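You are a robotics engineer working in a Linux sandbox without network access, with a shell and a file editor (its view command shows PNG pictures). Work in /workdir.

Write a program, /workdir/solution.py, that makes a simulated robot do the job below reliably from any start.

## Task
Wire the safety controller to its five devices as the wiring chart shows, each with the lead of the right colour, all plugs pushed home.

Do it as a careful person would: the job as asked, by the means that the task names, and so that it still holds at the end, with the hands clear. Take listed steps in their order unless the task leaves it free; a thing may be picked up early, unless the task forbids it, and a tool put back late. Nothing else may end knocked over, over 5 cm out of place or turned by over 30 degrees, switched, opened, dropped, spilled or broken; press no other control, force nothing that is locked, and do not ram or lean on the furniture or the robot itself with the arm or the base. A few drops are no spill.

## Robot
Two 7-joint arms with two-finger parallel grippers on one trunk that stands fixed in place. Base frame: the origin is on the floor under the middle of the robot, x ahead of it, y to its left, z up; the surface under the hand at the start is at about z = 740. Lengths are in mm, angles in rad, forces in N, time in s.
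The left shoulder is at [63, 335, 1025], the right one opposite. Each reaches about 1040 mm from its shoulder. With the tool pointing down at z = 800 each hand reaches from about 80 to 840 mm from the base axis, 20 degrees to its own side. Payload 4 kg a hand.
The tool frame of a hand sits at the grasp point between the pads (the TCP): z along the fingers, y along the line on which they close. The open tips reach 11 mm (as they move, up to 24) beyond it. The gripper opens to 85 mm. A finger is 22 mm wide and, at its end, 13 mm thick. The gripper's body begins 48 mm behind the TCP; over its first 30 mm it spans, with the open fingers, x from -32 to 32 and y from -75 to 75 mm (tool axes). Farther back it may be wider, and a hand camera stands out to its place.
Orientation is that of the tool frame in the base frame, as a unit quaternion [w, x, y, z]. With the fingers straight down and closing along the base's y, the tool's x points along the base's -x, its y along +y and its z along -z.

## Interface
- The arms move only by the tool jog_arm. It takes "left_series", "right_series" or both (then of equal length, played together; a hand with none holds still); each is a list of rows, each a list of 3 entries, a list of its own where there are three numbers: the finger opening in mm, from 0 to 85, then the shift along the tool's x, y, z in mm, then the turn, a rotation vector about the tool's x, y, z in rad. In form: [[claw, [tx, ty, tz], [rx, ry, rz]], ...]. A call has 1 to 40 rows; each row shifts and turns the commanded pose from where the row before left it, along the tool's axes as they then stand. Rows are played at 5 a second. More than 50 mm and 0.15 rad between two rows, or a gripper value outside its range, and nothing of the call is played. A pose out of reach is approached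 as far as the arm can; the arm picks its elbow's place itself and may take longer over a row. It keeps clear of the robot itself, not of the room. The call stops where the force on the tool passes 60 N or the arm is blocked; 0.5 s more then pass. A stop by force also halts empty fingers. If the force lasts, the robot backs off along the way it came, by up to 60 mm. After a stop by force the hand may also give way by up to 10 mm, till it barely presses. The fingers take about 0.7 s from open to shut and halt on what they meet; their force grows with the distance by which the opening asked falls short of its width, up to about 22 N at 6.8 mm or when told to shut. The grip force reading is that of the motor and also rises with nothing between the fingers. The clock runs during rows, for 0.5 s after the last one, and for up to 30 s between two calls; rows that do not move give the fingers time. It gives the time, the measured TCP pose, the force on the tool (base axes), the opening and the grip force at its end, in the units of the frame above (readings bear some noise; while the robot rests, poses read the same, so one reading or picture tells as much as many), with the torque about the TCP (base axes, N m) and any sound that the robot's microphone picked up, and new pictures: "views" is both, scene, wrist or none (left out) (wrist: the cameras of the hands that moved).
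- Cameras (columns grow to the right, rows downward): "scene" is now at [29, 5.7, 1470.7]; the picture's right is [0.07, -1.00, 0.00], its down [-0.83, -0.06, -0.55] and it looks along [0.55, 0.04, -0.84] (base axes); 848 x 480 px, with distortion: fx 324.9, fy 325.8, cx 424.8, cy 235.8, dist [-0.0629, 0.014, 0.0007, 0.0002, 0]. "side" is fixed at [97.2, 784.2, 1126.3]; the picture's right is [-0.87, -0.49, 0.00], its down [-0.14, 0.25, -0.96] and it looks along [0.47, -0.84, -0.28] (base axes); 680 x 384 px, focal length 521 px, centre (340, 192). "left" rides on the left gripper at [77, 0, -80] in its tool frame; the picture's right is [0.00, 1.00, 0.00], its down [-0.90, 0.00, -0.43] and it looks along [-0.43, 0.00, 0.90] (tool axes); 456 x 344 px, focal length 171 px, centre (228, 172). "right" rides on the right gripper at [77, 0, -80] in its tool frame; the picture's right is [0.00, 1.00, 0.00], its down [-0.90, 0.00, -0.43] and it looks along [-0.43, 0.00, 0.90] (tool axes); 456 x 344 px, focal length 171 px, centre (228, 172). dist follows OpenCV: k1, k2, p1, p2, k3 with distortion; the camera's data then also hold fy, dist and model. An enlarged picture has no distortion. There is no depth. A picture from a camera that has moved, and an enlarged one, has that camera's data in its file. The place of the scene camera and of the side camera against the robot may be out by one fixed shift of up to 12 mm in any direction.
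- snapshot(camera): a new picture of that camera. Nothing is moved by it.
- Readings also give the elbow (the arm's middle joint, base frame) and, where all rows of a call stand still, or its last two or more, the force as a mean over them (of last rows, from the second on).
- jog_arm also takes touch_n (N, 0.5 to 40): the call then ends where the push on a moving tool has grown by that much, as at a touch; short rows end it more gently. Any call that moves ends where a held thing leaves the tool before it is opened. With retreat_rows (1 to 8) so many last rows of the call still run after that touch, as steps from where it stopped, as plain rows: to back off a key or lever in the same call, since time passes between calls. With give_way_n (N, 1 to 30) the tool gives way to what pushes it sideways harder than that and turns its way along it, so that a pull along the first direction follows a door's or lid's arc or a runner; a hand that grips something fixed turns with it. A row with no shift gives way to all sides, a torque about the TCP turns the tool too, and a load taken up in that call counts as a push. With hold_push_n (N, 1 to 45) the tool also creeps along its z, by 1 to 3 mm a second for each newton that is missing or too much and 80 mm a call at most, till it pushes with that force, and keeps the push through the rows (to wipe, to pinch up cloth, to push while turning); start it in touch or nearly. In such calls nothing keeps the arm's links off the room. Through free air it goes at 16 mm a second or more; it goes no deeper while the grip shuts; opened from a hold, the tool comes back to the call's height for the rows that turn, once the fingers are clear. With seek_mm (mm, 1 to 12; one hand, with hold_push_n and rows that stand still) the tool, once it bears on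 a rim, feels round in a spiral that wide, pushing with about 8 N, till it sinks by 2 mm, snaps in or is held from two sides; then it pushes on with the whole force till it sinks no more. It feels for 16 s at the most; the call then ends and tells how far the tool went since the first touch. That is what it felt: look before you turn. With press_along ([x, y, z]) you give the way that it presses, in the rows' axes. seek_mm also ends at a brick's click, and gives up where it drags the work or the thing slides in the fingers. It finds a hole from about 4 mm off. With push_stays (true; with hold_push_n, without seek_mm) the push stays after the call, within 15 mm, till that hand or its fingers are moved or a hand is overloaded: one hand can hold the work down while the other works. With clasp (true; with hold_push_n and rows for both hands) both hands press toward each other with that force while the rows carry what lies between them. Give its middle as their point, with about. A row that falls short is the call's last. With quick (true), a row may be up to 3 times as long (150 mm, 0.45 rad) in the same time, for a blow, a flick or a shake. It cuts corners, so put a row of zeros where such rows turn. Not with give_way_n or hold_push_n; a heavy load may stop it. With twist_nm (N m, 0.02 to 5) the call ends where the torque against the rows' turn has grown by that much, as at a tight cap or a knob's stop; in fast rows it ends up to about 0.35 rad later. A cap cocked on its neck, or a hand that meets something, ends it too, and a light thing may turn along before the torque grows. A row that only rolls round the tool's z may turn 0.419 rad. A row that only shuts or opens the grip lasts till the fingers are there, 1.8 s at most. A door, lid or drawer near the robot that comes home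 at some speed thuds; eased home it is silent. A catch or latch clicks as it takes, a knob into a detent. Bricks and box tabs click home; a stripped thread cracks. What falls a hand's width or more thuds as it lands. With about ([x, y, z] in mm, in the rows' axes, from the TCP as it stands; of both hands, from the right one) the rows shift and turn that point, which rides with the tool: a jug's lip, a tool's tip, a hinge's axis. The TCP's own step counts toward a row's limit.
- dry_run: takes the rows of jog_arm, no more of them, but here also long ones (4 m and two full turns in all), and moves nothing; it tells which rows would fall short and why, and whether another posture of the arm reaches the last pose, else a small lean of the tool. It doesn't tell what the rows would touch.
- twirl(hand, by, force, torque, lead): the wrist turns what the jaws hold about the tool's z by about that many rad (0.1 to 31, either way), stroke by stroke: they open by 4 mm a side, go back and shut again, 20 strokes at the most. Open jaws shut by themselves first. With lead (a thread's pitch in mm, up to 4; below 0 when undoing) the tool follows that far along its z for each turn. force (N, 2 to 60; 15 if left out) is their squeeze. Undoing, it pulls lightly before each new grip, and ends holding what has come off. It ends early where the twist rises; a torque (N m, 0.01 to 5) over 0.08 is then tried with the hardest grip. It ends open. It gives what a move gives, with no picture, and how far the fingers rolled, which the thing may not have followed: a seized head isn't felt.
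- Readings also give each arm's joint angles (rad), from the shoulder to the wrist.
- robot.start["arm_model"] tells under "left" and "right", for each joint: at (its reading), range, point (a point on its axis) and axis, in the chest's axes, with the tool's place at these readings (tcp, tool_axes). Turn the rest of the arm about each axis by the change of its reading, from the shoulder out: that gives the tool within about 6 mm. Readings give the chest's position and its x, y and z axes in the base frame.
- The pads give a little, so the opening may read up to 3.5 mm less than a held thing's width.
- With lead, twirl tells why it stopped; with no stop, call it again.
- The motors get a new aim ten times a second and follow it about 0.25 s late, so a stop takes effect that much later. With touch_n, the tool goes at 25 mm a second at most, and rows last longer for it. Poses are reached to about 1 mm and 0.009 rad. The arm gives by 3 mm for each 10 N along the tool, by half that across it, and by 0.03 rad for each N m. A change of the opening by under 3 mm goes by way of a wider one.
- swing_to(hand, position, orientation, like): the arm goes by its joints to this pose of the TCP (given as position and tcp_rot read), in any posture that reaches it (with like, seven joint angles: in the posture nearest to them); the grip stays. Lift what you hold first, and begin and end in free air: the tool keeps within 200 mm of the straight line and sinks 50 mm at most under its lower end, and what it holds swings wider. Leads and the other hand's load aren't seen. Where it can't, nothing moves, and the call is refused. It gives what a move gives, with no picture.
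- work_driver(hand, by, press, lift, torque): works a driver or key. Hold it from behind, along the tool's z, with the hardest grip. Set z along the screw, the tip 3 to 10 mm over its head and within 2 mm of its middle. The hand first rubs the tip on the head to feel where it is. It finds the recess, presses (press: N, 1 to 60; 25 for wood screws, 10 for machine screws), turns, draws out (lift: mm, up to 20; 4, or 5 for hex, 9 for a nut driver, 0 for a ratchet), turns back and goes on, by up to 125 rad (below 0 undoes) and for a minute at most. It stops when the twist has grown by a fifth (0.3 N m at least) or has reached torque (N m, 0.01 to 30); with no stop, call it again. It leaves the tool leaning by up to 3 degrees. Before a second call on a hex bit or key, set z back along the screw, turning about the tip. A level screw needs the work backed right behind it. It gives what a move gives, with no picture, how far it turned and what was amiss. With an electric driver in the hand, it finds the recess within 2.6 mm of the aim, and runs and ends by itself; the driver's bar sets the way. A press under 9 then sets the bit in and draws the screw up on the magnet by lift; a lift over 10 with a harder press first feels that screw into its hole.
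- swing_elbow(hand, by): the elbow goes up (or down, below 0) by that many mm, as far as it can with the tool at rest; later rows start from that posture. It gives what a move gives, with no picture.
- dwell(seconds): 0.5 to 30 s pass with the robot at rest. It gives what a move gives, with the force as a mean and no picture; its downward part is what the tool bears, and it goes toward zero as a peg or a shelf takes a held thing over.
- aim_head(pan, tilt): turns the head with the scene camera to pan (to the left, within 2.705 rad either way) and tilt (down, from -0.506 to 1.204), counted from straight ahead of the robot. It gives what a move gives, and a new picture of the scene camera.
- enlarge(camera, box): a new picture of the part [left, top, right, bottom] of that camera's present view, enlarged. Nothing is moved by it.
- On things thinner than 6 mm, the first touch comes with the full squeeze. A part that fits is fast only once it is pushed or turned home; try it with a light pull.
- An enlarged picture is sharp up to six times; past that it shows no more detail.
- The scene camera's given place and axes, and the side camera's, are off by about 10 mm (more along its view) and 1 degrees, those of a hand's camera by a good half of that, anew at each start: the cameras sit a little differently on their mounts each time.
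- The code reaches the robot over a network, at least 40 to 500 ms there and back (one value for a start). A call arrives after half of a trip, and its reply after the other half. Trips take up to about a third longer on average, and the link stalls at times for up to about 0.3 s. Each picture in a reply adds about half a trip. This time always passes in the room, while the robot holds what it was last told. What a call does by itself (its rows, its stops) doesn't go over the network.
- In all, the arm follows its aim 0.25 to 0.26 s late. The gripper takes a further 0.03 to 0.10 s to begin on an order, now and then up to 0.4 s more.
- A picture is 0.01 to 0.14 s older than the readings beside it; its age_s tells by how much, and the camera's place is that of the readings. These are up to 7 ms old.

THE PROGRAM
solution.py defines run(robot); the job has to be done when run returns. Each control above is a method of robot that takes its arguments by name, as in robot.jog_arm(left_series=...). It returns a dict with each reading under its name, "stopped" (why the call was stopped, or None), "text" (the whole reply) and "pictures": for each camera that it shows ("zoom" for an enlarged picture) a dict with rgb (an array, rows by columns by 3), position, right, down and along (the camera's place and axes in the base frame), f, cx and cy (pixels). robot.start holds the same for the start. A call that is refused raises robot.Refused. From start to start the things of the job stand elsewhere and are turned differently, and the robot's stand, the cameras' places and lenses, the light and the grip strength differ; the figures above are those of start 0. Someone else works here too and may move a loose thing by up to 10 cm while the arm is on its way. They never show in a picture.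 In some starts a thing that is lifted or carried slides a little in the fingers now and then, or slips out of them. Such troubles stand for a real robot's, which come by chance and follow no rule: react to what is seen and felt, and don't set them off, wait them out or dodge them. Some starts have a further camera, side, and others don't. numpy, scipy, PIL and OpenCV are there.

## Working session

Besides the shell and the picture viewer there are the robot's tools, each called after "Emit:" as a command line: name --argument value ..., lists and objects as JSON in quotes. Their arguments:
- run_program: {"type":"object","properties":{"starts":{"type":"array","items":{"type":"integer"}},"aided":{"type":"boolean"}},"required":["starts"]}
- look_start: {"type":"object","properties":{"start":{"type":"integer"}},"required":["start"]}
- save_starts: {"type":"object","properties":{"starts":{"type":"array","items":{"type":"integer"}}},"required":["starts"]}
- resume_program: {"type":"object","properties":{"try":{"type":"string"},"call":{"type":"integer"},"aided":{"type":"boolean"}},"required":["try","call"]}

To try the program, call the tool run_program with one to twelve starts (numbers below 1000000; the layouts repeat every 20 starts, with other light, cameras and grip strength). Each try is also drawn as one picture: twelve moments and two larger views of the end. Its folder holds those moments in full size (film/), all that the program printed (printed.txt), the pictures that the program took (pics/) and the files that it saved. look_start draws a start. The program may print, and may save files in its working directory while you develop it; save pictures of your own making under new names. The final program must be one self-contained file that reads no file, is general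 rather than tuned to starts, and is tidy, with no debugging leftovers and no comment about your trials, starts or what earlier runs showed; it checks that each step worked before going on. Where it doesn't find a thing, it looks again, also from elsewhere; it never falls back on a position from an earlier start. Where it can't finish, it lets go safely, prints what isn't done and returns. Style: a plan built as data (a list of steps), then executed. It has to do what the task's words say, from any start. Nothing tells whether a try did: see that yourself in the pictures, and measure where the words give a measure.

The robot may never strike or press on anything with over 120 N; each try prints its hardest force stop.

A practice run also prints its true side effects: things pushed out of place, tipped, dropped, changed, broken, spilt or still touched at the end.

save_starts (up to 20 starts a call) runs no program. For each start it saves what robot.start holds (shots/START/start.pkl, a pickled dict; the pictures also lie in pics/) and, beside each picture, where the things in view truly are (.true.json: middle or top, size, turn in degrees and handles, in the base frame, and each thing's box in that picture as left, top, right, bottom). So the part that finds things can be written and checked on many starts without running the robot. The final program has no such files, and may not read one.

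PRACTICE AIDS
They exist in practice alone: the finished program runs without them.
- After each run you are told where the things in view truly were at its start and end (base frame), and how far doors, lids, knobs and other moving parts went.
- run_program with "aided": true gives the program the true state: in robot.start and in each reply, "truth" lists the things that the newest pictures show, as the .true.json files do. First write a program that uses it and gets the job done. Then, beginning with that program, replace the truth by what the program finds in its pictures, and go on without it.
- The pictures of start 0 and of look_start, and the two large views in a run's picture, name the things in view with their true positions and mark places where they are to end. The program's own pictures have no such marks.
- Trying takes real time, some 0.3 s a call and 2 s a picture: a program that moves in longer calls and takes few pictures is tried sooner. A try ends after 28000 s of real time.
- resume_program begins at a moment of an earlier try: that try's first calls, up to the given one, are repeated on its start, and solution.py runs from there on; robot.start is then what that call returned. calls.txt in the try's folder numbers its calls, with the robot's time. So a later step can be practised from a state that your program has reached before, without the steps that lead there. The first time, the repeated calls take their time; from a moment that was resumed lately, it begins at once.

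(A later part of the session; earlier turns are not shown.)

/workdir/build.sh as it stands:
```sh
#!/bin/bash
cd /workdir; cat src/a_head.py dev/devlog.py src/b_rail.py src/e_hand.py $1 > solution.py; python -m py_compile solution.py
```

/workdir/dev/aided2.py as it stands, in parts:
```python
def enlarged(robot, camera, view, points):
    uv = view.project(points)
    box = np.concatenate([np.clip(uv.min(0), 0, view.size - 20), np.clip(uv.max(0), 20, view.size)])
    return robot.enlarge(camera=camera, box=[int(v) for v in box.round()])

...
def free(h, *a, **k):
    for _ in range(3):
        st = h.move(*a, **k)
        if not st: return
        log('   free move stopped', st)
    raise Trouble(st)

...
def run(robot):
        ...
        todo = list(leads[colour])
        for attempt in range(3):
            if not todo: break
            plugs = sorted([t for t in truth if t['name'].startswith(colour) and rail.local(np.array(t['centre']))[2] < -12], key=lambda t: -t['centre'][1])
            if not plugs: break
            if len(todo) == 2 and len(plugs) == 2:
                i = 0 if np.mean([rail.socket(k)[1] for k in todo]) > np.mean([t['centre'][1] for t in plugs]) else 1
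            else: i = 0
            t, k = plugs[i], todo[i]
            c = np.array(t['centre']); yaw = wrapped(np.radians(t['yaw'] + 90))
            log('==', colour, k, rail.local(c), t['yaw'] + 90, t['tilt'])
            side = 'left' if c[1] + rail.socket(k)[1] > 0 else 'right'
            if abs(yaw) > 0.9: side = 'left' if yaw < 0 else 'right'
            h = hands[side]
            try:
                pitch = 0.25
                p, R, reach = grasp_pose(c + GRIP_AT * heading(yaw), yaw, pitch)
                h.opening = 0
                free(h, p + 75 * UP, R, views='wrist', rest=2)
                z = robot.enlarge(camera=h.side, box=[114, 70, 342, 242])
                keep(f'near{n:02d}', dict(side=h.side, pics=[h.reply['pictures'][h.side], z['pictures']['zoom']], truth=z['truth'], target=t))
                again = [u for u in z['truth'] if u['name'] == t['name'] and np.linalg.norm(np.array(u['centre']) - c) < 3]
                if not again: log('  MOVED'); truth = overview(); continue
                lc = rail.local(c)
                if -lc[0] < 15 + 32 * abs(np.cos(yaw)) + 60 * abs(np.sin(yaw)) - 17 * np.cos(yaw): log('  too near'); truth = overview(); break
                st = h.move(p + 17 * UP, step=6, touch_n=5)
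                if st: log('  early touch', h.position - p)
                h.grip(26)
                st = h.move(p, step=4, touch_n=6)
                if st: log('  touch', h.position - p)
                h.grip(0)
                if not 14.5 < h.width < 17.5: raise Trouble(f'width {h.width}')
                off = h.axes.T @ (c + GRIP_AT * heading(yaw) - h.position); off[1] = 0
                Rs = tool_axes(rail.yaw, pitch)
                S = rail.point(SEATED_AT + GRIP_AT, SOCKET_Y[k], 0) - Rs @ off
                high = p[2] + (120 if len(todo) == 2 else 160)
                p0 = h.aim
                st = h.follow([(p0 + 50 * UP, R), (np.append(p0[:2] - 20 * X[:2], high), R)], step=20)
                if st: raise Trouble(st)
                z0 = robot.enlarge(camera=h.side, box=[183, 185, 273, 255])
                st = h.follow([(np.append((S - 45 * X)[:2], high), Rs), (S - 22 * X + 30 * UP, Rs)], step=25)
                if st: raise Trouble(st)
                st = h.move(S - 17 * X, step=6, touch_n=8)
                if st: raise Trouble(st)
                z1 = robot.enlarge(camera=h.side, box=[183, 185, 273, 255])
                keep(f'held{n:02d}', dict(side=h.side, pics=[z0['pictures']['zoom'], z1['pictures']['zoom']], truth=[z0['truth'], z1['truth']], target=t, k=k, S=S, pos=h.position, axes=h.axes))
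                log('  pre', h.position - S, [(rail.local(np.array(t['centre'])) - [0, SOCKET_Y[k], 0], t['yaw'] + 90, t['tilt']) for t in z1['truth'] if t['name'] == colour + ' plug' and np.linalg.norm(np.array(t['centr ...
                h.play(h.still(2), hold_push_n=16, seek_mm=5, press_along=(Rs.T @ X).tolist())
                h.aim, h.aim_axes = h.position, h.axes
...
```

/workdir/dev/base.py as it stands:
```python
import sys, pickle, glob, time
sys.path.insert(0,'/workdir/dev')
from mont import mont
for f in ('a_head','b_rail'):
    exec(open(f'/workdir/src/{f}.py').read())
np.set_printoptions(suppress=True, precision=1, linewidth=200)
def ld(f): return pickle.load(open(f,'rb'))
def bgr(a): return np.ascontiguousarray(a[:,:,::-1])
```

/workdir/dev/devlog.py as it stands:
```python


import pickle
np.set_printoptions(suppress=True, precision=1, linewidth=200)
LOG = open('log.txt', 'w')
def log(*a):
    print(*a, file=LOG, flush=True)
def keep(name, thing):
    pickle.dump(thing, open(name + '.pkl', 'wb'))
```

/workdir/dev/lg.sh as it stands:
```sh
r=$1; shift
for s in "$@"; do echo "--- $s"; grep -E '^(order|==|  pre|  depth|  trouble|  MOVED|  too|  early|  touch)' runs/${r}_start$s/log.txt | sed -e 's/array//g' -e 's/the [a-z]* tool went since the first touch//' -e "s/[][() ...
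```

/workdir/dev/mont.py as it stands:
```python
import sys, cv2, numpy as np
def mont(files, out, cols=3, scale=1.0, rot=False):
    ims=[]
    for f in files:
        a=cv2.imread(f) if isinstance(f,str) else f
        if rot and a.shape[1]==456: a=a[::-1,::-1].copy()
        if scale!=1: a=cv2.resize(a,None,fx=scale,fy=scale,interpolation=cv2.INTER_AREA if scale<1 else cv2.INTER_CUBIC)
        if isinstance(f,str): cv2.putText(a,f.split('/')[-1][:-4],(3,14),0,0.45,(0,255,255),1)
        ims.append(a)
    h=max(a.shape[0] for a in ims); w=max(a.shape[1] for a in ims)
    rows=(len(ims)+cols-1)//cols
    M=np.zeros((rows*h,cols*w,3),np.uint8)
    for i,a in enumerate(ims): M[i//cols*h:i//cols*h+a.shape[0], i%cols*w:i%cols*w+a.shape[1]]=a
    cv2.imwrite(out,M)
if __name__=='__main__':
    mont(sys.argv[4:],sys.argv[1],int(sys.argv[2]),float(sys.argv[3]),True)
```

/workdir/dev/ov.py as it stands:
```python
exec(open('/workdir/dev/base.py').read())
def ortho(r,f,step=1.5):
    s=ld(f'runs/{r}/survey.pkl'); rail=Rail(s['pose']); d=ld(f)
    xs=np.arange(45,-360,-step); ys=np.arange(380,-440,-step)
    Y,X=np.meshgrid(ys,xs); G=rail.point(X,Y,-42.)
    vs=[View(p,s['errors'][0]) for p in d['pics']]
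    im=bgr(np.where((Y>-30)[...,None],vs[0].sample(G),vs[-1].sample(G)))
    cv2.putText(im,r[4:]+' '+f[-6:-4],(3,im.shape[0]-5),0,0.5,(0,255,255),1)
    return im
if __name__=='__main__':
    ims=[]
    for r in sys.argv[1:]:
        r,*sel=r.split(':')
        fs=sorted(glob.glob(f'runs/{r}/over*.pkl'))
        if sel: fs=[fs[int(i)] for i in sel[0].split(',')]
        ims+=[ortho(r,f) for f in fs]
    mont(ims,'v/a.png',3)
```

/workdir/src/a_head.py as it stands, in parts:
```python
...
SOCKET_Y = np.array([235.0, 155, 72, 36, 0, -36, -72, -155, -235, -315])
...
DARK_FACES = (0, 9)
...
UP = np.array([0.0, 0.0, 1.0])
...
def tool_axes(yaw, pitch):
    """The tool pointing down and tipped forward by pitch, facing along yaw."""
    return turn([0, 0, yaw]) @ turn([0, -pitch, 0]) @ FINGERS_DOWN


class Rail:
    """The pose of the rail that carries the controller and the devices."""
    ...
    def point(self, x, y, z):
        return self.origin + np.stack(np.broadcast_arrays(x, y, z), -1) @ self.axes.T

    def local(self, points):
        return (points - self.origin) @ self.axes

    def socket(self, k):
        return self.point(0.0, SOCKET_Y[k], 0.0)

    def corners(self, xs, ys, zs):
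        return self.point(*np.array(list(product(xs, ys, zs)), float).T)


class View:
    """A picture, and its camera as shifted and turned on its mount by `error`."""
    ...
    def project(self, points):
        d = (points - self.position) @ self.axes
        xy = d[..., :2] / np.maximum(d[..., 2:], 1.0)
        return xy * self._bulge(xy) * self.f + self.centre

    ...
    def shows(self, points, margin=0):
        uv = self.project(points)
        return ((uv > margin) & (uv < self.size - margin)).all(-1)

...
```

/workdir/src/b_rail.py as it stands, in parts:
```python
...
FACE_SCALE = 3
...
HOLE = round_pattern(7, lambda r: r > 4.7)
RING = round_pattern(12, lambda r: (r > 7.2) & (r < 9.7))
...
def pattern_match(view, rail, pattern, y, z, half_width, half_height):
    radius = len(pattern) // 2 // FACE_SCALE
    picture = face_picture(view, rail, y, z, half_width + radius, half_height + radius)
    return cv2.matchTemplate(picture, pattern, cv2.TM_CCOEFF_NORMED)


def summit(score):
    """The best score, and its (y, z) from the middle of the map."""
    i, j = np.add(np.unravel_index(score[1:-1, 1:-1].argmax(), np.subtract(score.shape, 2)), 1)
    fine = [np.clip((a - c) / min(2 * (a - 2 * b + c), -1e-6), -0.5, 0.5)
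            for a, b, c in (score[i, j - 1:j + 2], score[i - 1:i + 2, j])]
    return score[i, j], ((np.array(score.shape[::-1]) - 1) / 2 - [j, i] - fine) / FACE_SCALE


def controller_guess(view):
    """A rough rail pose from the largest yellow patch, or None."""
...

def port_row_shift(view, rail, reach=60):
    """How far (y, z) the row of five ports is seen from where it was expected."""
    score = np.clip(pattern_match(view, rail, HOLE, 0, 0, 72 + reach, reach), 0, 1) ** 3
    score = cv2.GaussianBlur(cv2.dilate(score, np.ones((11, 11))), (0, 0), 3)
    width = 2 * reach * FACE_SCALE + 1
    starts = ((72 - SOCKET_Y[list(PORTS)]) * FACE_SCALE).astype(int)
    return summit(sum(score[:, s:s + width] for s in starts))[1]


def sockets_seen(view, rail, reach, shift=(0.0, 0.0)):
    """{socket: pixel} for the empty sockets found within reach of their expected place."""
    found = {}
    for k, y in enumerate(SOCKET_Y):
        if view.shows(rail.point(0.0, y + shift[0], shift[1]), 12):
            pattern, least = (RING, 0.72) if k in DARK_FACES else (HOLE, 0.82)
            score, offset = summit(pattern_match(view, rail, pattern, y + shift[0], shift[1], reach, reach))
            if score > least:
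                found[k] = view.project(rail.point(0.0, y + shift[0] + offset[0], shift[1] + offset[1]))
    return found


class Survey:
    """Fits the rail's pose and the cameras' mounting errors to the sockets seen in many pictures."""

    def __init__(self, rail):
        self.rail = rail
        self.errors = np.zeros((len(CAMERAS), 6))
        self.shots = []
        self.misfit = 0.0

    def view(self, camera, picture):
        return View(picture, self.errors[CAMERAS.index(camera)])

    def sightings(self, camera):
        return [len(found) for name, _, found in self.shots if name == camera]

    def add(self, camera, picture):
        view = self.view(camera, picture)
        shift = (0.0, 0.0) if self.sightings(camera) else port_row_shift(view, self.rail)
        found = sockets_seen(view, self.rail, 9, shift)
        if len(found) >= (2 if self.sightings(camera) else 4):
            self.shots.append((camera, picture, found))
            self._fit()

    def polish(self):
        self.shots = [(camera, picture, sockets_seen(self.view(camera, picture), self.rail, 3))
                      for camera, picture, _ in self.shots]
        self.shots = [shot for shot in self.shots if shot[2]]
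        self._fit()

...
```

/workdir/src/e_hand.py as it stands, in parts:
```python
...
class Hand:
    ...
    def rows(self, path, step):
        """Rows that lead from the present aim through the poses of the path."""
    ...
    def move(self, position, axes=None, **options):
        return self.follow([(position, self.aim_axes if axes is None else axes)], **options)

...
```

View /workdir/v/a.png

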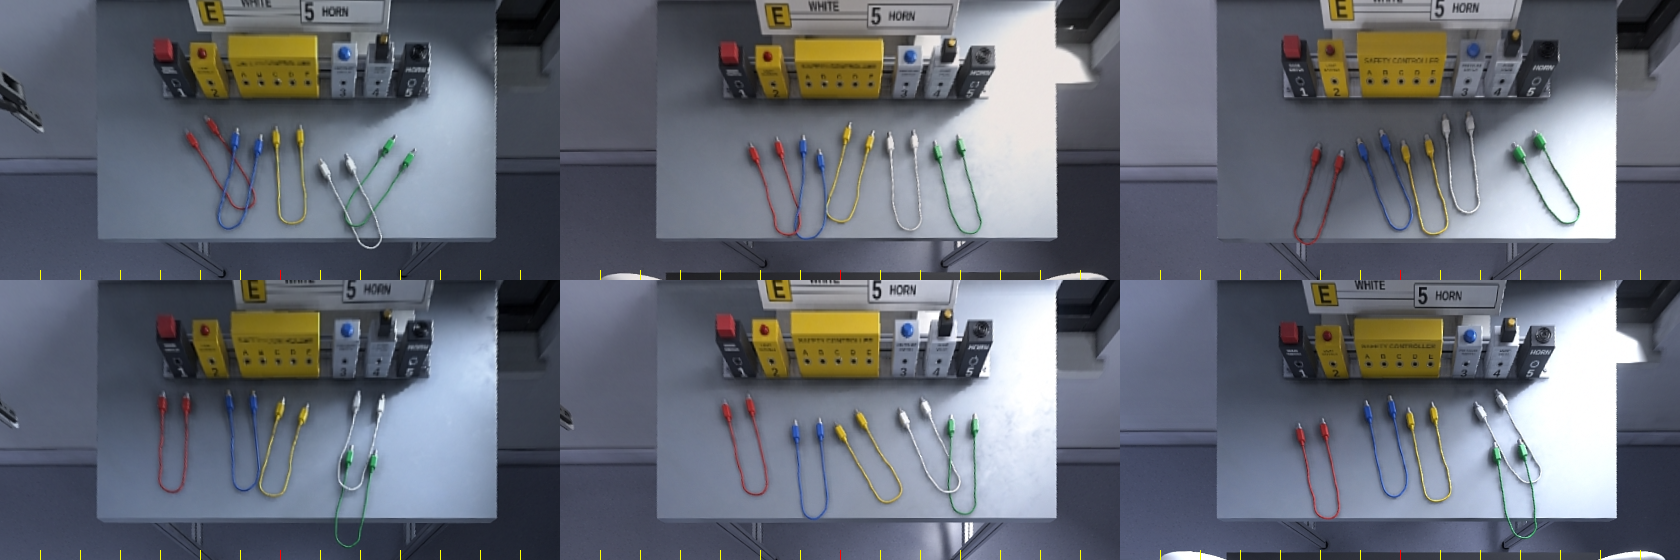

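```bash
cd /workdir && python - <<'E'
s=open('src/b_rail.py').read()
a=s.index('def port_row_shift'); b=s.index('def sockets_seen')
s=s[:a]+'''def socket_row_shift(view, rail, reach=60):
    """How far (x, y, z) the whole row of sockets is seen from where it was expected."""
    best = []
    width = 2 * reach * FACE_SCALE + 1
    starts = ((SOCKET_Y[1] - SOCKET_Y[1:-1]) * FACE_SCALE).astype(int)
    middle, half = (SOCKET_Y[1] + SOCKET_Y[-2]) / 2, (SOCKET_Y[1] - SOCKET_Y[-2]) / 2
    for depth in range(-30, 31, 6):
        moved = Rail([*rail.point(depth, 0.0, 0.0), rail.yaw])
        score = np.clip(pattern_match(view, moved, HOLE, middle, 0, half + reach, reach), 0, 1) ** 3
        score = cv2.GaussianBlur(cv2.dilate(score, np.ones((11, 11))), (0, 0), 3)
        total, shift = summit(sum(score[:, s:s + width] for s in starts))
        best.append((total, depth, *shift))
    return np.array(max(best)[1:])


'''+s[b:]
a=s.index('def sockets_seen'); b=s.index('class Survey')
s=s[:a]+'''def sockets_seen(view, rail, reach):
    """{socket: pixel} for the empty sockets found within reach of their expected place."""
    found = {}
    for k, y in enumerate(SOCKET_Y):
        if view.shows(rail.socket(k), 12):
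            pattern, least = (RING, 0.72) if k in DARK_FACES else (HOLE, 0.82)
            score, offset = summit(pattern_match(view, rail, pattern, y, 0.0, reach, reach))
            if score > least:
                found[k] = view.project(rail.point(0.0, y + offset[0], offset[1]))
    return found


'''+s[b:]
s=s.replace('''        view = self.view(camera, picture)
        shift = (0.0, 0.0) if self.sightings(camera) else port_row_shift(view, self.rail)
        found = sockets_seen(view, self.rail, 9, shift)
        if len(found) >= (2 if self.sightings(camera) else 4):
''','''        view, rail = self.view(camera, picture), self.rail
        if not self.sightings(camera):
            rail = Rail([*rail.point(*socket_row_shift(view, rail)), rail.yaw])
        found = sockets_seen(view, rail, 9)
        if len(found) >= (2 if self.sightings(camera) else 7):
''')
open('src/b_rail.py','w').write(s)
E
cat > dev/t5.py <<'E'
exec(open('/workdir/dev/base.py').read())
for k in (3,5,0,1,2,4,7,9,10,18):
    s=ld(f'runs/009_start{k}/survey.pkl'); t=time.process_time()
    sv=Survey(controller_guess(View(s['full']))); out=[]
    for cam,pic,_ in s['shots']:
        sv.add(cam,pic); out.append(len(sv.shots[-1][2]))
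    sv.polish()
    print(k, out, sv.rail.pose*[1,1,1,57.3], round(sv.misfit,2), round(time.process_time()-t,1))
    if k in (3,5):
        s['pose'],s['errors']=sv.rail.pose,sv.errors; pickle.dump(s,open(f'runs/009_start{k}/survey.pkl','wb'))
E
python dev/t5.py
```

```text
3 [10, 9, 7, 7, 9, 7, 10, 8, 7] [693.   80.1 789.4   0. ] 0.24 9.8
5 [10, 10, 6, 8, 6, 10, 7, 8, 9, 7] [593.3 -69.5 789.2   0.2] 0.29 10.5
0 [10, 10, 4, 6, 9, 6, 10, 7, 6, 9, 6] [642.8 131.  789.9   0.1] 0.33 10.5
1 [10, 10, 6, 7, 8, 6, 10, 6, 6, 9, 6] [592.6  29.3 789.8  -0.1] 0.4 10.6
2 [10, 10, 6, 7, 9, 6, 10, 7, 6, 9, 6] [692.6 -20.1 789.9  -0. ] 0.3 8.8
4 [10, 10, 6, 7, 8, 6, 10, 8, 7, 9, 6] [692.5  80.4 789.8   0. ] 0.24 8.0
7 [10, 9, 6, 7, 8, 6, 10, 7, 7, 9, 6] [593.1  29.5 789.4   0.1] 0.3 8.3
9 [10, 9, 6, 7, 9, 7, 10, 6, 7, 9, 6] [592.   30.1 789.3   0. ] 0.36 10.9
10 [10, 10, 6, 7, 9, 6, 10, 6, 6, 9, 6] [592.2 130.4 788.6   0.1] 0.34 11.1
18 [10, 10, 7, 7, 8, 7, 10, 7, 6, 8, 6] [542.7  80.9 789.6   0.1] 0.31 11.5
```

```bash
cd /workdir && python - <<'E'
s=open('dev/aided2.py').read()
s=s.replace('''            t, k = plugs[i], todo[i]
''','''            t, k = plugs[i], todo[i]
            if len(todo) == 2: k = min(todo, key=lambda k: abs(rail.socket(k)[1] - t['centre'][1]))
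''')
s=s.replace('''                free(h, p + 75 * UP, R, views='wrist', rest=2)
                z = robot.enlarge(camera=h.side, box=[114, 70, 342, 242])
''','''                free(h, np.append((c + 37 * X)[:2], rail.table + 190), tool_axes(rail.yaw, 0), views='wrist', rest=2)
                lc = rail.local(c)
                z = enlarged(robot, h.side, survey.view(h.side, h.reply['pictures'][h.side]), rail.corners([lc[0] - 130, lc[0] + 60], [lc[1] - 90, lc[1] + 90], [-42]))
                d = robot.dry_run(**{h.side + '_series': h.rows([(p, R)], 50)}); log('dry', {a: b for a, b in d.items() if a not in ('pictures', 'truth') and not a.startswith(('left', 'right', 'chest'))})
''')
s=s.replace('''                st = h.move(p + 17 * UP, step=6, touch_n=5)
''','''                free(h, p + 70 * UP, R, step=25, rest=0)
                st = h.move(p + 17 * UP, step=6, touch_n=5)
''')
s=s.replace("(120 if len(todo) == 2 else 160)","(90 if len(todo) == 2 else 130)")
s=s.replace("high), R)], step=20)","high), R)], step=20, touch_n=4)")
s=s.replace("30 * UP, Rs)], step=25)","30 * UP, Rs)], step=25, touch_n=4)")
open('dev/aided2.py','w').write(s)
E
./build.sh dev/aided2.py
```

```text
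(no output)
```

Emit:
run_program --starts '[23,25,26,28,31,32,33,34,35,36,37,39]' --aided true

```text
start 23: the program ran to its end; ended at 529 s after 231 calls; force stops 0; side effects: none; picture: runs/011_start23/film.png
truly, at the start (base frame, mm): red lead middle [502.0, 347.0, 743.0]; red plug middle [629.0, 371.0, 748.0], turned -93.0 degrees; red plug middle [627.0, 311.0, 748.0], turned -93.0 degrees; yellow lead middle [486.0, 85.0, 743.0]; yellow plug middle [614.0, 80.0, 748.0], turned -107.0 degrees; yellow plug middle [600.0, 22.0, 748.0], turned -110.0 degrees; green lead middle [366.0, -97.0, 741.0]; green plug middle [496.0, -91.0, 748.0], turned -101.0 degrees; green plug middle [484.0, -150.0, 748.0], turned -101.0 degrees; blue lead middle [505.0, 169.0, 743.0]; blue plug middle [631.0, 206.0, 748.0], turned -85.0 degrees; blue plug middle [631.0, 146.0, 748.0], turned -87.0 degrees; white lead middle [503.0, -109.0, 744.0]; white plug middle [631.0, -109.0, 748.0], turned -100.0 degrees; white plug middle [621.0, -168.0, 748.0], turned -100.0 degrees
truly, at the end (base frame, mm): red lead middle [561.0, 192.0, 766.0]; red plug middle [677.0, 152.0, 790.0], turned -90.0 degrees; red plug middle [677.0, 235.0, 790.0], turned -90.0 degrees; yellow lead middle [537.0, 129.0, 756.0]; yellow plug middle [677.0, 116.0, 791.0], turned -90.0 degrees; yellow plug middle [608.0, 25.0, 748.0], turned -130.0 degrees; green lead middle [577.0, -39.0, 773.0]; green plug middle [677.0, -155.0, 790.0], turned -90.0 degrees; green plug middle [677.0, 80.0, 791.0], turned -90.0 degrees; blue lead middle [572.0, -11.0, 764.0]; blue plug middle [677.0, -75.0, 791.0], turned -90.0 degrees; blue plug middle [676.0, 44.0, 789.0], turned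 -90.0 degrees; white lead middle [500.0, -34.0, 745.0]; white plug middle [601.0, -100.0, 748.0], turned -117.0 degrees; white plug middle [591.0, -124.0, 749.0], turned -144.0 degrees
yellow 0 width 3.4
yellow 0 width 0.0
white 9 width 2.9
white 9 width 2.8
white 9 width 2.9
seated 7 clock 528.7

start 25: the program ran to its end; ended at 526 s after 229 calls; force stops 0; side effects: none; picture: runs/011_start25/film.png
truly, at the start (base frame, mm): red lead middle [400.0, 156.0, 743.0]; red plug middle [529.0, 177.0, 748.0], turned -94.0 degrees; red plug middle [524.0, 117.0, 748.0], turned -94.0 degrees; yellow lead middle [371.0, -85.0, 744.0]; yellow plug middle [502.0, -88.0, 748.0], turned -106.0 degrees; yellow plug middle [485.0, -147.0, 748.0], turned -101.0 degrees; green lead middle [269.0, -308.0, 742.0]; green plug middle [398.0, -292.0, 748.0], turned -96.0 degrees; green plug middle [391.0, -352.0, 748.0], turned -96.0 degrees; blue lead middle [330.0, -54.0, 743.0]; blue plug middle [421.0, 20.0, 748.0], turned -79.0 degrees; blue plug middle [472.0, -39.0, 748.0], turned -70.0 degrees; white lead middle [411.0, -229.0, 743.0]; white plug middle [537.0, -197.0, 748.0], turned -89.0 degrees; white plug middle [538.0, -257.0, 748.0], turned -89.0 degrees; wiring chart middle [756.0, -110.0, 913.0], turned -90.0 degrees
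truly, at the end (base frame, mm): red lead middle [463.0, 57.0, 768.0]; red plug middle [577.0, 2.0, 791.0], turned -90.0 degrees; red plug middle [577.0, 85.0, 791.0], turned -89.0 degrees; yellow lead middle [481.0, 60.0, 770.0]; yellow plug middle [577.0, -34.0, 790.0], turned -90.0 degrees; yellow plug middle [577.0, 165.0, 790.0], turned -90.0 degrees; green lead middle [427.0, -267.0, 755.0]; green plug middle [577.0, -305.0, 789.0], turned -90.0 degrees; green plug middle [414.0, -399.0, 748.0], turned -161.0 degrees; blue lead middle [468.0, -186.0, 762.0]; blue plug middle [577.0, -225.0, 790.0], turned -90.0 degrees; blue plug middle [577.0, -106.0, 789.0], turned -89.0 degrees; white lead middle [490.0, -254.0, 771.0]; white plug middle [577.0, -385.0, 791.0], turned -90.0 degrees; white plug middle [577.0, -141.0, 789.0], turned -91.0 degrees
green 4 width 0.2
green 4 width 0.0
seated 9 clock 441.2

start 26: the program ran to its end; ended at 501 s after 229 calls; force stops 0; side effects: none; picture: runs/011_start26/film.png
truly, at the start (base frame, mm): red lead middle [489.0, 92.0, 744.0]; red plug middle [586.0, 174.0, 748.0], turned -70.0 degrees; red plug middle [617.0, 122.0, 748.0], turned -60.0 degrees; yellow lead middle [518.0, -95.0, 743.0]; yellow plug middle [643.0, -60.0, 748.0], turned -88.0 degrees; yellow plug middle [645.0, -120.0, 748.0], turned -88.0 degrees; green lead middle [361.0, -305.0, 740.0]; green plug middle [486.0, -291.0, 748.0], turned -98.0 degrees; green plug middle [485.0, -350.0, 748.0], turned -97.0 degrees; blue lead middle [459.0, 51.0, 743.0]; blue plug middle [589.0, 50.0, 748.0], turned -102.0 degrees; blue plug middle [575.0, -7.0, 748.0], turned -104.0 degrees; white lead middle [397.0, -225.0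, 743.0]; white plug middle [519.0, -174.0, 748.0], turned -80.0 degrees; white plug middle [523.0, -233.0, 748.0], turned -84.0 degrees
truly, at the end (base frame, mm): red lead middle [533.0, -25.0, 751.0]; red plug middle [550.0, 107.0, 748.0], turned -17.0 degrees; red plug middle [619.0, 63.0, 751.0], turned -59.0 degrees; yellow lead middle [540.0, -70.0, 751.0]; yellow plug middle [677.0, -34.0, 790.0], turned -90.0 degrees; yellow plug middle [646.0, -120.0, 748.0], turned -86.0 degrees; green lead middle [461.0, -214.0, 744.0]; green plug middle [544.0, -301.0, 748.0], turned -160.0 degrees; green plug middle [489.0, -351.0, 748.0], turned -148.0 degrees; blue lead middle [570.0, -150.0, 765.0]; blue plug middle [677.0, -225.0, 790.0], turned -90.0 degrees; blue plug middle [677.0, -106.0, 789.0], turned -90.0 degrees; white lead middle [533.0, -129.0, 754.0]; white plug middle [600.0, -165.0, 748.0], turned -148.0 degrees; white plug middle [677.0, -142.0, 790.0], turned -90.0 degrees
white 9 width 0.2
white 9 width 0.0
red 1 no snap
yellow 0 width 0.0
yellow 0 width 0.1
green 8 width 0.1
green 8 width 0.0
green 8 width 0.0
seated 4 clock 500.2

start 28: the program ran to its end; ended at 494 s after 243 calls; force stops 0; side effects: none; picture: runs/011_start28/film.png
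truly, at the start (base frame, mm): red lead middle [450.0, 191.0, 743.0]; red plug middle [580.0, 186.0, 748.0], turned -105.0 degrees; red plug middle [564.0, 128.0, 748.0], turned -105.0 degrees; yellow lead middle [508.0, -152.0, 743.0]; yellow plug middle [626.0, -98.0, 748.0], turned -79.0 degrees; yellow plug middle [637.0, -157.0, 748.0], turned -79.0 degrees; green lead middle [526.0, -366.0, 743.0]; green plug middle [652.0, -336.0, 748.0], turned -90.0 degrees; green plug middle [652.0, -396.0, 748.0], turned -90.0 degrees; blue lead middle [447.0, -17.0, 743.0]; blue plug middle [569.0, 28.0, 748.0], turned -83.0 degrees; blue plug middle [576.0, -31.0, 748.0], turned -83.0 degrees; white lead middle [477.0, -256.0, 743.0]; white plug middle [598.0, -209.0, 748.0], turned -83.0 degrees; white plug middle [605.0, -269.0, 748.0], turned -83.0 degrees
truly, at the end (base frame, mm): red lead middle [562.0, 44.0, 771.0]; red plug middle [676.0, 3.0, 791.0], turned -92.0 degrees; red plug middle [677.0, 85.0, 790.0], turned -90.0 degrees; yellow lead middle [539.0, -75.0, 751.0]; yellow plug middle [677.0, -34.0, 789.0], turned -89.0 degrees; yellow plug middle [641.0, -158.0, 748.0], turned -100.0 degrees; green lead middle [587.0, -191.0, 771.0]; green plug middle [676.0, -304.0, 791.0], turned -92.0 degrees; green plug middle [677.0, -70.0, 791.0], turned -90.0 degrees; blue lead middle [525.0, -102.0, 757.0]; blue plug middle [582.0, 13.0, 749.0], turned -57.0 degrees; blue plug middle [677.0, -106.0, 790.0], turned -90.0 degrees; white lead middle [499.0, -273.0, 743.0]; white plug middle [614.0, -225.0, 748.0], turned -86.0 degrees; white plug middle [628.0, -261.0, 749.0], turned -82.0 degrees
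yellow 0 width 0.0
yellow 0 width 0.0
white 9 width 6.4
white 9 stopped in row 5 (right hand): the force on the tool changed
white 9 stopped in row 6 (right hand): the force on the tool changed
blue 7 stopped in row 5 (right hand): the force on the tool changed
blue 7 stopped in row 5 (right hand): the force on the tool changed
seated 6 clock 238.2

start 31: the program ran to its end; ended at 476 s after 216 calls; force stops 0; side effects: none; picture: runs/011_start31/film.png
truly, at the start (base frame, mm): red lead middle [352.0, 179.0, 743.0]; red plug middle [481.0, 176.0, 748.0], turned -105.0 degrees; red plug middle [467.0, 117.0, 748.0], turned -105.0 degrees; yellow lead middle [406.0, -8.0, 743.0]; yellow plug middle [531.0, -39.0, 748.0], turned -117.0 degrees; yellow plug middle [504.0, -93.0, 748.0], turned -117.0 degrees; green lead middle [445.0, -281.0, 743.0]; green plug middle [573.0, -263.0, 748.0], turned -95.0 degrees; green plug middle [567.0, -322.0, 748.0], turned -95.0 degrees; blue lead middle [465.0, 101.0, 743.0]; blue plug middle [594.0, 113.0, 748.0], turned -98.0 degrees; blue plug middle [586.0, 54.0, 748.0], turned -98.0 degrees; white lead middle [387.0, -187.0, 743.0]; white plug middle [509.0, -145.0, 748.0], turned -84.0 degrees; white plug middle [515.0, -205.0, 748.0], turned -84.0 degrees; wiring chart middle [806.0, -74.0, 913.0], turned -89.0 degrees
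truly, at the end (base frame, mm): red lead middle [509.0, 100.0, 779.0]; red plug middle [627.0, 52.0, 790.0], turned -89.0 degrees; red plug middle [627.0, 135.0, 791.0], turned -90.0 degrees; yellow lead middle [523.0, 89.0, 772.0]; yellow plug middle [627.0, 16.0, 790.0], turned -90.0 degrees; yellow plug middle [627.0, 214.0, 790.0], turned -88.0 degrees; green lead middle [538.0, -136.0, 772.0]; green plug middle [627.0, -255.0, 790.0], turned -90.0 degrees; green plug middle [627.0, -20.0, 790.0], turned -90.0 degrees; blue lead middle [510.0, 57.0, 755.0]; blue plug middle [615.0, 127.0, 748.0], turned -101.0 degrees; blue plug middle [627.0, -56.0, 791.0], turned -90.0 degrees; white lead middle [510.0, -52.0, 755.0]; white plug middle [494.0, -171.0, 748.0], turned 175.0 degrees; white plug middle [627.0, -92.0, 791.0], turned -90.0 degrees
white 9 width 0.0
white 9 width 0.0
seated 8 clock 475.1

start 32: the program ran to its end; ended at 486 s after 208 calls; force stops 0; side effects: none; picture: runs/011_start32/film.png
truly, at the start (base frame, mm): red lead middle [514.0, 354.0, 743.0]; red plug middle [643.0, 337.0, 748.0], turned -111.0 degrees; red plug middle [622.0, 281.0, 748.0], turned -111.0 degrees; yellow lead middle [489.0, 104.0, 745.0]; yellow plug middle [618.0, 89.0, 748.0], turned -111.0 degrees; yellow plug middle [597.0, 33.0, 748.0], turned -110.0 degrees; green lead middle [470.0, -179.0, 743.0]; green plug middle [600.0, -173.0, 748.0], turned -101.0 degrees; green plug middle [589.0, -232.0, 748.0], turned -101.0 degrees; blue lead middle [455.0, 131.0, 743.0]; blue plug middle [570.0, 194.0, 748.0], turned -77.0 degrees; blue plug middle [583.0, 135.0, 748.0], turned -78.0 degrees; white lead middle [418.0, -43.0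, 743.0]; white plug middle [522.0, 35.0, 748.0], turned -67.0 degrees; white plug middle [546.0, -20.0, 748.0], turned -66.0 degrees
truly, at the end (base frame, mm): red lead middle [561.0, 193.0, 768.0]; red plug middle [677.0, 152.0, 791.0], turned -90.0 degrees; red plug middle [677.0, 235.0, 791.0], turned -90.0 degrees; yellow lead middle [549.0, 45.0, 754.0]; yellow plug middle [677.0, 116.0, 790.0], turned -89.0 degrees; yellow plug middle [651.0, 39.0, 748.0], turned -55.0 degrees; green lead middle [571.0, -46.0, 787.0]; green plug middle [677.0, -155.0, 791.0], turned -90.0 degrees; green plug middle [677.0, 80.0, 791.0], turned -90.0 degrees; blue lead middle [579.0, 17.0, 771.0]; blue plug middle [677.0, -75.0, 791.0], turned -90.0 degrees; blue plug middle [677.0, 44.0, 790.0], turned -90.0 degrees; white lead middle [589.0, -111.0, 772.0]; white plug middle [677.0, -234.0, 790.0], turned -91.0 degrees; white plug middle [677.0, 8.0, 790.0], turned -90.0 degrees
seated 9 clock 391.2

start 33: the program ran to its end; ended at 459 s after 220 calls; force stops 0; side effects: none; picture: runs/011_start33/film.png
truly, at the start (base frame, mm): red lead middle [432.0, 269.0, 743.0]; red plug middle [560.0, 251.0, 748.0], turned -111.0 degrees; red plug middle [538.0, 195.0, 748.0], turned -111.0 degrees; yellow lead middle [477.0, 12.0, 743.0]; yellow plug middle [605.0, 19.0, 748.0], turned -96.0 degrees; yellow plug middle [598.0, -39.0, 748.0], turned -100.0 degrees; green lead middle [446.0, -240.0, 743.0]; green plug middle [576.0, -244.0, 748.0], turned -105.0 degrees; green plug middle [560.0, -302.0, 748.0], turned -105.0 degrees; blue lead middle [508.0, 71.0, 745.0]; blue plug middle [624.0, 133.0, 748.0], turned -72.0 degrees; blue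 plug middle [634.0, 77.0, 748.0], turned -76.0 degrees; white lead middle [513.0, -128.0, 743.0]; white plug middle [637.0, -90.0, 748.0], turned -86.0 degrees; white plug middle [641.0, -150.0, 748.0], turned -86.0 degrees; wiring chart middle [862.0, -34.0, 913.0], turned -90.0 degrees
truly, at the end (base frame, mm): red lead middle [561.0, 142.0, 766.0]; red plug middle [677.0, 102.0, 790.0], turned -90.0 degrees; red plug middle [677.0, 185.0, 790.0], turned -90.0 degrees; yellow lead middle [542.0, 50.0, 755.0]; yellow plug middle [677.0, 66.0, 789.0], turned -90.0 degrees; yellow plug middle [655.0, 12.0, 748.0], turned -93.0 degrees; green lead middle [581.0, -85.0, 775.0]; green plug middle [677.0, -205.0, 790.0], turned -90.0 degrees; green plug middle [677.0, 30.0, 791.0], turned -90.0 degrees; blue lead middle [576.0, -20.0, 772.0]; blue plug middle [676.0, -124.0, 789.0], turned -90.0 degrees; blue plug middle [675.0, -6.0, 791.0], turned -89.0 degrees; white lead middle [546.0, -39.0, 756.0]; white plug middle [644.0, -86.0, 748.0], turned -127.0 degrees; white plug middle [677.0, -42.0, 790.0], turned -90.0 degrees
yellow 0 stopped in row 6 (left hand): the force on the tool changed 
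yellow 0 stopped in row 2 (left hand): the force on the tool changed 
seated 8 clock 323.2

start 34: the program ran to its end; ended at 504 s after 226 calls; force stops 0; side effects: none; picture: runs/011_start34/film.png
truly, at the start (base frame, mm): red lead middle [390.0, 380.0, 743.0]; red plug middle [516.0, 415.0, 748.0], turned -88.0 degrees; red plug middle [518.0, 355.0, 748.0], turned -88.0 degrees; yellow lead middle [373.0, 49.0, 743.0]; yellow plug middle [486.0, 113.0, 748.0], turned -74.0 degrees; yellow plug middle [503.0, 55.0, 748.0], turned -79.0 degrees; green lead middle [416.0, -167.0, 743.0]; green plug middle [542.0, -136.0, 748.0], turned -89.0 degrees; green plug middle [543.0, -196.0, 748.0], turned -89.0 degrees; blue lead middle [370.0, 210.0, 743.0]; blue plug middle [498.0, 230.0, 748.0], turned -94.0 degrees; blue plug middle [494.0, 171.0, 748.0], turned -94.0 degrees; white lead middle [353.0, -3.0, 745.0]; white plug middle [505.0, -29.0, 748.0], turned -105.0 degrees; white plug middle [427.0, -62.0, 748.0], turned -91.0 degrees; wiring chart middle [756.0, 90.0, 913.0], turned -90.0 degrees
truly, at the end (base frame, mm): red lead middle [464.0, 218.0, 767.0]; red plug middle [576.0, 201.0, 790.0], turned -89.0 degrees; red plug middle [577.0, 285.0, 790.0], turned -90.0 degrees; yellow lead middle [476.0, 237.0, 783.0]; yellow plug middle [577.0, 166.0, 789.0], turned -91.0 degrees; yellow plug middle [577.0, 364.0, 790.0], turned -87.0 degrees; green lead middle [440.0, -131.0, 753.0]; green plug middle [577.0, -105.0, 791.0], turned -90.0 degrees; green plug middle [546.0, -197.0, 748.0], turned -97.0 degrees; blue lead middle [426.0, 124.0, 757.0]; blue plug middle [501.0, 169.0, 782.0], turned -105.0 degrees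; blue plug middle [577.0, 94.0, 790.0], turned -90.0 degrees; white lead middle [468.0, -59.0, 766.0]; white plug middle [576.0, 58.0, 791.0], turned -89.0 degrees; white plug middle [575.0, -184.0, 790.0], turned -92.0 degrees
blue 7 stopped in row 5 (left hand): the force on the tool changed 
green 4 width 0.0
green 4 width 0.0
seated 8 clock 419.1

start 35: the program ran to its end; ended at 548 s after 240 calls; force stops 0; side effects: none; picture: runs/011_start35/film.png
truly, at the start (base frame, mm): red lead middle [438.0, 325.0, 743.0]; red plug middle [562.0, 365.0, 748.0], turned -85.0 degrees; red plug middle [567.0, 305.0, 748.0], turned -85.0 degrees; yellow lead middle [401.0, 68.0, 744.0]; yellow plug middle [535.0, 72.0, 748.0], turned -97.0 degrees; yellow plug middle [515.0, 19.0, 748.0], turned -99.0 degrees; green lead middle [323.0, -153.0, 742.0]; green plug middle [453.0, -149.0, 748.0], turned -102.0 degrees; green plug middle [440.0, -208.0, 748.0], turned -102.0 degrees; blue lead middle [408.0, 84.0, 744.0]; blue plug middle [490.0, 185.0, 748.0], turned -56.0 degrees; blue plug middle [526.0, 137.0, 748.0], turned -52.0 degrees; white lead middle [362.0, -25.0, 743.0]; white plug middle [492.0, -23.0, 748.0], turned -103.0 degrees; white plug middle [479.0, -81.0, 748.0], turned -103.0 degrees
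truly, at the end (base frame, mm): red lead middle [511.0, 193.0, 768.0]; red plug middle [627.0, 152.0, 791.0], turned -90.0 degrees; red plug middle [627.0, 235.0, 791.0], turned -90.0 degrees; yellow lead middle [455.0, 12.0, 746.0]; yellow plug middle [584.0, 8.0, 749.0], turned -86.0 degrees; yellow plug middle [573.0, -14.0, 748.0], turned -95.0 degrees; green lead middle [472.0, -131.0, 754.0]; green plug middle [627.0, -155.0, 790.0], turned -90.0 degrees; green plug middle [469.0, -267.0, 749.0], turned -165.0 degrees; blue lead middle [515.0, -5.0, 770.0]; blue plug middle [627.0, -75.0, 790.0], turned -90.0 degrees; blue plug middle [627.0, 45.0, 790.0], turned -91.0 degrees; white lead middle [551.0, -116.0, 762.0]; white plug middle [627.0, -235.0, 790.0], turned -90.0 degrees; white plug middle [626.0, 8.0, 789.0], turned -88.0 degrees
yellow 3 width 0.2
yellow 3 width 0.0
yellow 3 width 2.7
green 4 no snap
green 4 width 0.1
seated 7 clock 547.0

start 36: the program ran to its end; ended at 504 s after 230 calls; force stops 0; side effects: none; picture: runs/011_start36/film.png
truly, at the start (base frame, mm): red lead middle [459.0, 211.0, 743.0]; red plug middle [583.0, 252.0, 748.0], turned -85.0 degrees; red plug middle [588.0, 193.0, 748.0], turned -85.0 degrees; yellow lead middle [422.0, -57.0, 746.0]; yellow plug middle [533.0, -8.0, 748.0], turned -84.0 degrees; yellow plug middle [560.0, -66.0, 748.0], turned -89.0 degrees; green lead middle [454.0, -285.0, 743.0]; green plug middle [582.0, -263.0, 748.0], turned -94.0 degrees; green plug middle [578.0, -323.0, 748.0], turned -94.0 degrees; blue lead middle [414.0, 89.0, 743.0]; blue plug middle [543.0, 109.0, 748.0], turned -94.0 degrees; blue plug middle [538.0, 49.0, 748.0], turned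 -94.0 degrees; white lead middle [425.0, -79.0, 743.0]; white plug middle [553.0, -118.0, 748.0], turned -117.0 degrees; white plug middle [517.0, -166.0, 748.0], turned -118.0 degrees
truly, at the end (base frame, mm): red lead middle [493.0, 190.0, 755.0]; red plug middle [604.0, 196.0, 748.0], turned -106.0 degrees; red plug middle [627.0, 185.0, 791.0], turned -90.0 degrees; yellow lead middle [537.0, 159.0, 771.0]; yellow plug middle [627.0, 66.0, 789.0], turned -90.0 degrees; yellow plug middle [626.0, 266.0, 790.0], turned -91.0 degrees; green lead middle [532.0, -87.0, 774.0]; green plug middle [627.0, -205.0, 790.0], turned -89.0 degrees; green plug middle [627.0, 30.0, 791.0], turned -90.0 degrees; blue lead middle [480.0, 5.0, 755.0]; blue plug middle [555.0, 109.0, 748.0], turned -63.0 degrees; blue plug middle [627.0, -6.0, 791.0], turned -90.0 degrees; white lead middle [520.0, -163.0, 766.0]; white plug middle [627.0, -42.0, 790.0], turned -90.0 degrees; white plug middle [627.0, -285.0, 790.0], turned -88.0 degrees
blue 7 width 0.0
blue 7 width 7.7
red 2 width 0.3
seated 8 clock 408.1

start 37: the program ran to its end; ended at 473 s after 243 calls; force stops 0; side effects: none; picture: runs/011_start37/film.png
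truly, at the start (base frame, mm): red lead middle [359.0, 238.0, 743.0]; red plug middle [481.0, 287.0, 748.0], turned -80.0 degrees; red plug middle [487.0, 228.0, 748.0], turned -86.0 degrees; yellow lead middle [359.0, -16.0, 743.0]; yellow plug middle [471.0, 52.0, 748.0], turned -74.0 degrees; yellow plug middle [487.0, -6.0, 748.0], turned -69.0 degrees; green lead middle [367.0, -298.0, 743.0]; green plug middle [458.0, -205.0, 748.0], turned -58.0 degrees; green plug middle [490.0, -256.0, 748.0], turned -58.0 degrees; blue lead middle [356.0, 155.0, 743.0]; blue plug middle [484.0, 171.0, 748.0], turned -94.0 degrees; blue plug middle [478.0, 114.0, 748.0], turned -102.0 degrees; white lead middle [277.0, -43.0, 744.0]; white plug middle [403.0, -11.0, 748.0], turned -90.0 degrees; white plug middle [404.0, -76.0, 748.0], turned -92.0 degrees; wiring chart middle [711.0, 99.0, 913.0], turned -90.0 degrees
truly, at the end (base frame, mm): red lead middle [398.0, 252.0, 754.0]; red plug middle [518.0, 281.0, 748.0], turned -92.0 degrees; red plug middle [527.0, 235.0, 790.0], turned -90.0 degrees; yellow lead middle [449.0, 204.0, 773.0]; yellow plug middle [525.0, 116.0, 791.0], turned -89.0 degrees; yellow plug middle [526.0, 315.0, 791.0], turned -89.0 degrees; green lead middle [437.0, -37.0, 770.0]; green plug middle [527.0, -155.0, 790.0], turned -90.0 degrees; green plug middle [527.0, 81.0, 789.0], turned -91.0 degrees; blue lead middle [367.0, 153.0, 743.0]; blue plug middle [485.0, 173.0, 748.0], turned -99.0 degrees; blue plug middle [499.0, 115.0, 748.0], turned -95.0 degrees; white lead middle [430.0, 103.0, 762.0]; white plug middle [485.0, 40.0, 749.0], turned -175.0 degrees; white plug middle [527.0, 9.0, 790.0], turned -91.0 degrees
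white 9 width 0.0
white 9 width 0.3
blue 5 stopped in row 3 (left hand): the force on the tool changed 
blue 5 stopped in row 3 (left hand): the force on the tool changed 
blue 5 stopped in row 3 (left hand): the force on the tool changed 
red 2 width 0.0
red 2 stopped in row 8 (left hand): the force on the tool changed 
seated 6 clock 472.6

start 39: the program ran to its end; ended at 519 s after 223 calls; force stops 0; side effects: none; picture: runs/011_start39/film.png
truly, at the start (base frame, mm): red lead middle [350.0, 174.0, 745.0]; red plug middle [440.0, 259.0, 748.0], turned -62.0 degrees; red plug middle [480.0, 213.0, 748.0], turned -67.0 degrees; yellow lead middle [355.0, 17.0, 743.0]; yellow plug middle [484.0, 30.0, 748.0], turned -98.0 degrees; yellow plug middle [476.0, -30.0, 748.0], turned -98.0 degrees; green lead middle [331.0, -207.0, 743.0]; green plug middle [460.0, -208.0, 748.0], turned -104.0 degrees; green plug middle [446.0, -266.0, 748.0], turned -104.0 degrees; blue lead middle [362.0, 124.0, 743.0]; blue plug middle [487.0, 157.0, 748.0], turned -84.0 degrees; blue plug middle [489.0, 98.0, 748.0], turned -88.0 degrees; white lead middle [418.0, -124.0, 743.0]; white plug middle [545.0, -99.0, 748.0], turned -92.0 degrees; white plug middle [543.0, -159.0, 748.0], turned -92.0 degrees; wiring chart middle [762.0, 47.0, 913.0], turned -90.0 degrees
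truly, at the end (base frame, mm): red lead middle [460.0, 146.0, 775.0]; red plug middle [577.0, 102.0, 791.0], turned -90.0 degrees; red plug middle [577.0, 185.0, 791.0], turned -90.0 degrees; yellow lead middle [483.0, 135.0, 772.0]; yellow plug middle [577.0, 66.0, 790.0], turned -90.0 degrees; yellow plug middle [577.0, 265.0, 790.0], turned -89.0 degrees; green lead middle [485.0, -84.0, 769.0]; green plug middle [577.0, -204.0, 790.0], turned -92.0 degrees; green plug middle [577.0, 30.0, 791.0], turned -90.0 degrees; blue lead middle [490.0, -20.0, 773.0]; blue plug middle [577.0, -125.0, 791.0], turned -90.0 degrees; blue plug middle [577.0, -6.0, 790.0], turned -91.0 degrees; white lead middle [448.0, -52.0, 753.0]; white plug middle [550.0, -95.0, 748.0], turned -122.0 degrees; white plug middle [577.0, -42.0, 791.0], turned -90.0 degrees
blue 7 stopped in row 9 (left hand): the held thing left the tool; 
seated 9 clock 518.2
```

```bash
cd /workdir; grep -m2 '^dry' runs/011_start23/log.txt | cut -c1-600; grep -h '^dry' runs/011_start*/log.txt | sed 's/[0-9.]\+/N/g' | cut -c1-420 | sort | uniq -c | sort -rn | head -5
```

```text
dry {'stopped': None, 'text': 'every row is in reach', 'every row is in reach': ''}
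dry {'stopped': None, 'text': 'every row is in reach', 'every row is in reach': ''}
    135 dry {'stopped': None, 'text': 'every row is in reach', 'every row is in reach': ''}
      2 dry {'stopped': None, 'text': 'left hand would fall short: row N, N, N (row N: joint N at its end (N is at the shoulder); short by N mm and N rad; another posture of the arm reaches the last pose)'}
      2 dry {'stopped': None, 'text': 'left hand would fall short: row N, N (row N: joint N at its end (N is at the shoulder); short by N mm and N rad; another posture of the arm reaches the last pose)'}
      1 dry {'stopped': None, 'text': 'right hand would fall short: row N (row N: joint N at its end (N is at the shoulder); short by N mm and N rad; another posture of the arm reaches the last pose)'}
```

```bash
cd /workdir; python dev/ov.py 011_start23:0,2,4,6,8,-1 011_start26:0,1,2,4,6,-1 011_start37:0,2,4,6,8,-1; grep -h 'MOVED' runs/011*/log.txt runs/009*/log.txt| wc -l; bash dev/lg.sh 011 39 34
```

```text
0
--- 39
 |order yellow green white blue red 1.3676164307508245
== yellow 3 -108.7 -0.6 -41.8 -8.0 90 | pre -16.8 0.5 -1.4 -31.7 0.4 -1.8 0.0 90 | depth -0.1 -0.3 1.5 True 6.8 0.1 0.9
== yellow 0 -109.7 -67.6 -41.8 -30.0 90 | pre -16.3 0.3 -0.4 -31.8 0.4 -0.8 0.0 90 | depth 0.3 -0.6 1.5 True 8.6 -0.2 1.2
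== green 8 -132.6 -238.6 -41.8 -14.0 90 | pre -16.6 0.9 0.8 -31.6 0.4 1.2 0.0 90 | depth 0.2 0.1 1.4 True 8.3 0.3 0.9
== green 4 -132.6 -323.6 -41.8 -46.0 90 | pre -17.8 -0.3 -0.7 -33.7 -0.6 -0.8 0.0 90 | depth 0.9 -0.1 1.8 True 7.4 0.3 1.7
== white 6 -49.6 -189.6 -41.8 -2.0 90 | pre -16.4 0.7 -2.7 -31.7 0.4 -2.8 0.0 90 | depth 0.5 -0.9 1.3 True 12.3 -2.2 3.8
== white 9 -42.6 -125.6 -41.8 -32.0 90 | too near
== blue 5 -103.7 67.4 -41.8 2.0 90 | pre -19. -0.3 -1.4 -34.7 -0.6 -0.8 0.0 91 | depth 1. 0.3 0.9 True 6.7 1.3 1.4
== blue 7 -101.7 137.4 -41.8 36.0 90 | trouble stopped in row 9 left hand the held thing left the tool; the commanded pose is now the measured one
== blue 7 -76.7 146.4 -41.8 46.0 90 | pre -17.5 0.3 -0.2 -32.6 0.4 0.2 0.0 90 | depth 0.5 -0.8 1.6 True 6.5 -0.3 1.2
== red 1 -112.7 181.4 -41.8 28.0 90 | pre -15.5 -1.2 -0.6 -31.7 -0.6 -0.8 0.0 90 | depth 0.8 -0.6 1.6 True 6.7 0.0 1.2
== red 2 -147.8 240.4 -41.8 43.0 90 | pre -16.6 -0.8 -0.9 -31.7 -0.6 -0.8 0.0 90 | depth 0.2 -0.6 1.5 True 7.1 0.1 1.3

--- 34
 |order red yellow white blue green 2.541932376833065
== red 1 -73.7 225. -41.3 2.0 90 | pre -16.9 -0.8 0.4 -32.8 -1. 0.7 0.0 90 | depth 1.4 -0.2 1.8 True 7.0 0.3 0.9
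== red 2 -72.6 285. -41.3 22.0 90 | pre -17.1 0.8 -1.1 -32. 1. -0.3 0.0 90 | depth 1.1 -0.3 2.4 True 12.5 -1.2 3.6
== yellow 3 -106.2 -16.9 -41.3 16.0 90 | pre -17.1 -0.6 -0.8 -33.1 -1. -0.3 0.0 90 | depth 1.3 -0.2 1.9 True 6.9 0.3 1.3
== yellow 0 -78.3 -86. -41.3 -31.0 90 | pre -17.1 0.3 -0.6 -32.7 1. -0.3 0.0 90 | depth 1.9 0.2 1.4 True 6.7 -0.1 1.0
== white 9 -160.5 -197.8 -41.3 -17.0 90 | pre -16.8 0.1 -1.9 -32.7 -0. -2.3 0.0 90 | depth 1. 0.3 2.5 True 12.6 0.2 4.5
== white 6 -87.4 -156.9 -41.3 26.0 90 | pre -17.1 0.5 -2.2 -32.3 1. -2.3 0.0 90 | depth 0.8 -0.6 3.3 True 12.4 -1.1 6.1
== blue 5 -98.1 41.1 -41.3 -4.0 90 | pre -16.1 -0.2 -1.2 -32.2 -0. -1.3 0.0 90 | depth 1.1 -0.6 1.1 True 11.6 0.4 1.6
== blue 7 -87.9 102.1 -41.3 24.0 90 | trouble stopped in row 5 left hand the force on the tool changed by as much as was asked; the commanded pose now lies on the row
== green 8 -50.7 -266. -41.3 1.0 90 | pre -17.4 -2. -1. -32.6 -2. -1.3 0.0 90 | depth 0.2 0. 2.1 True 12.5 1.8 3.1
== green 4 -49.8 -326. -41.3 0.0 90 | early touch -0.8 -0.7 38.8 | touch -0.9 -1.5 32.9 | trouble width 0.0
== green 4 -49.8 -326. -41.3 0.0 90 | touch 0.4 -6. 14.2 | trouble width 0.0
```

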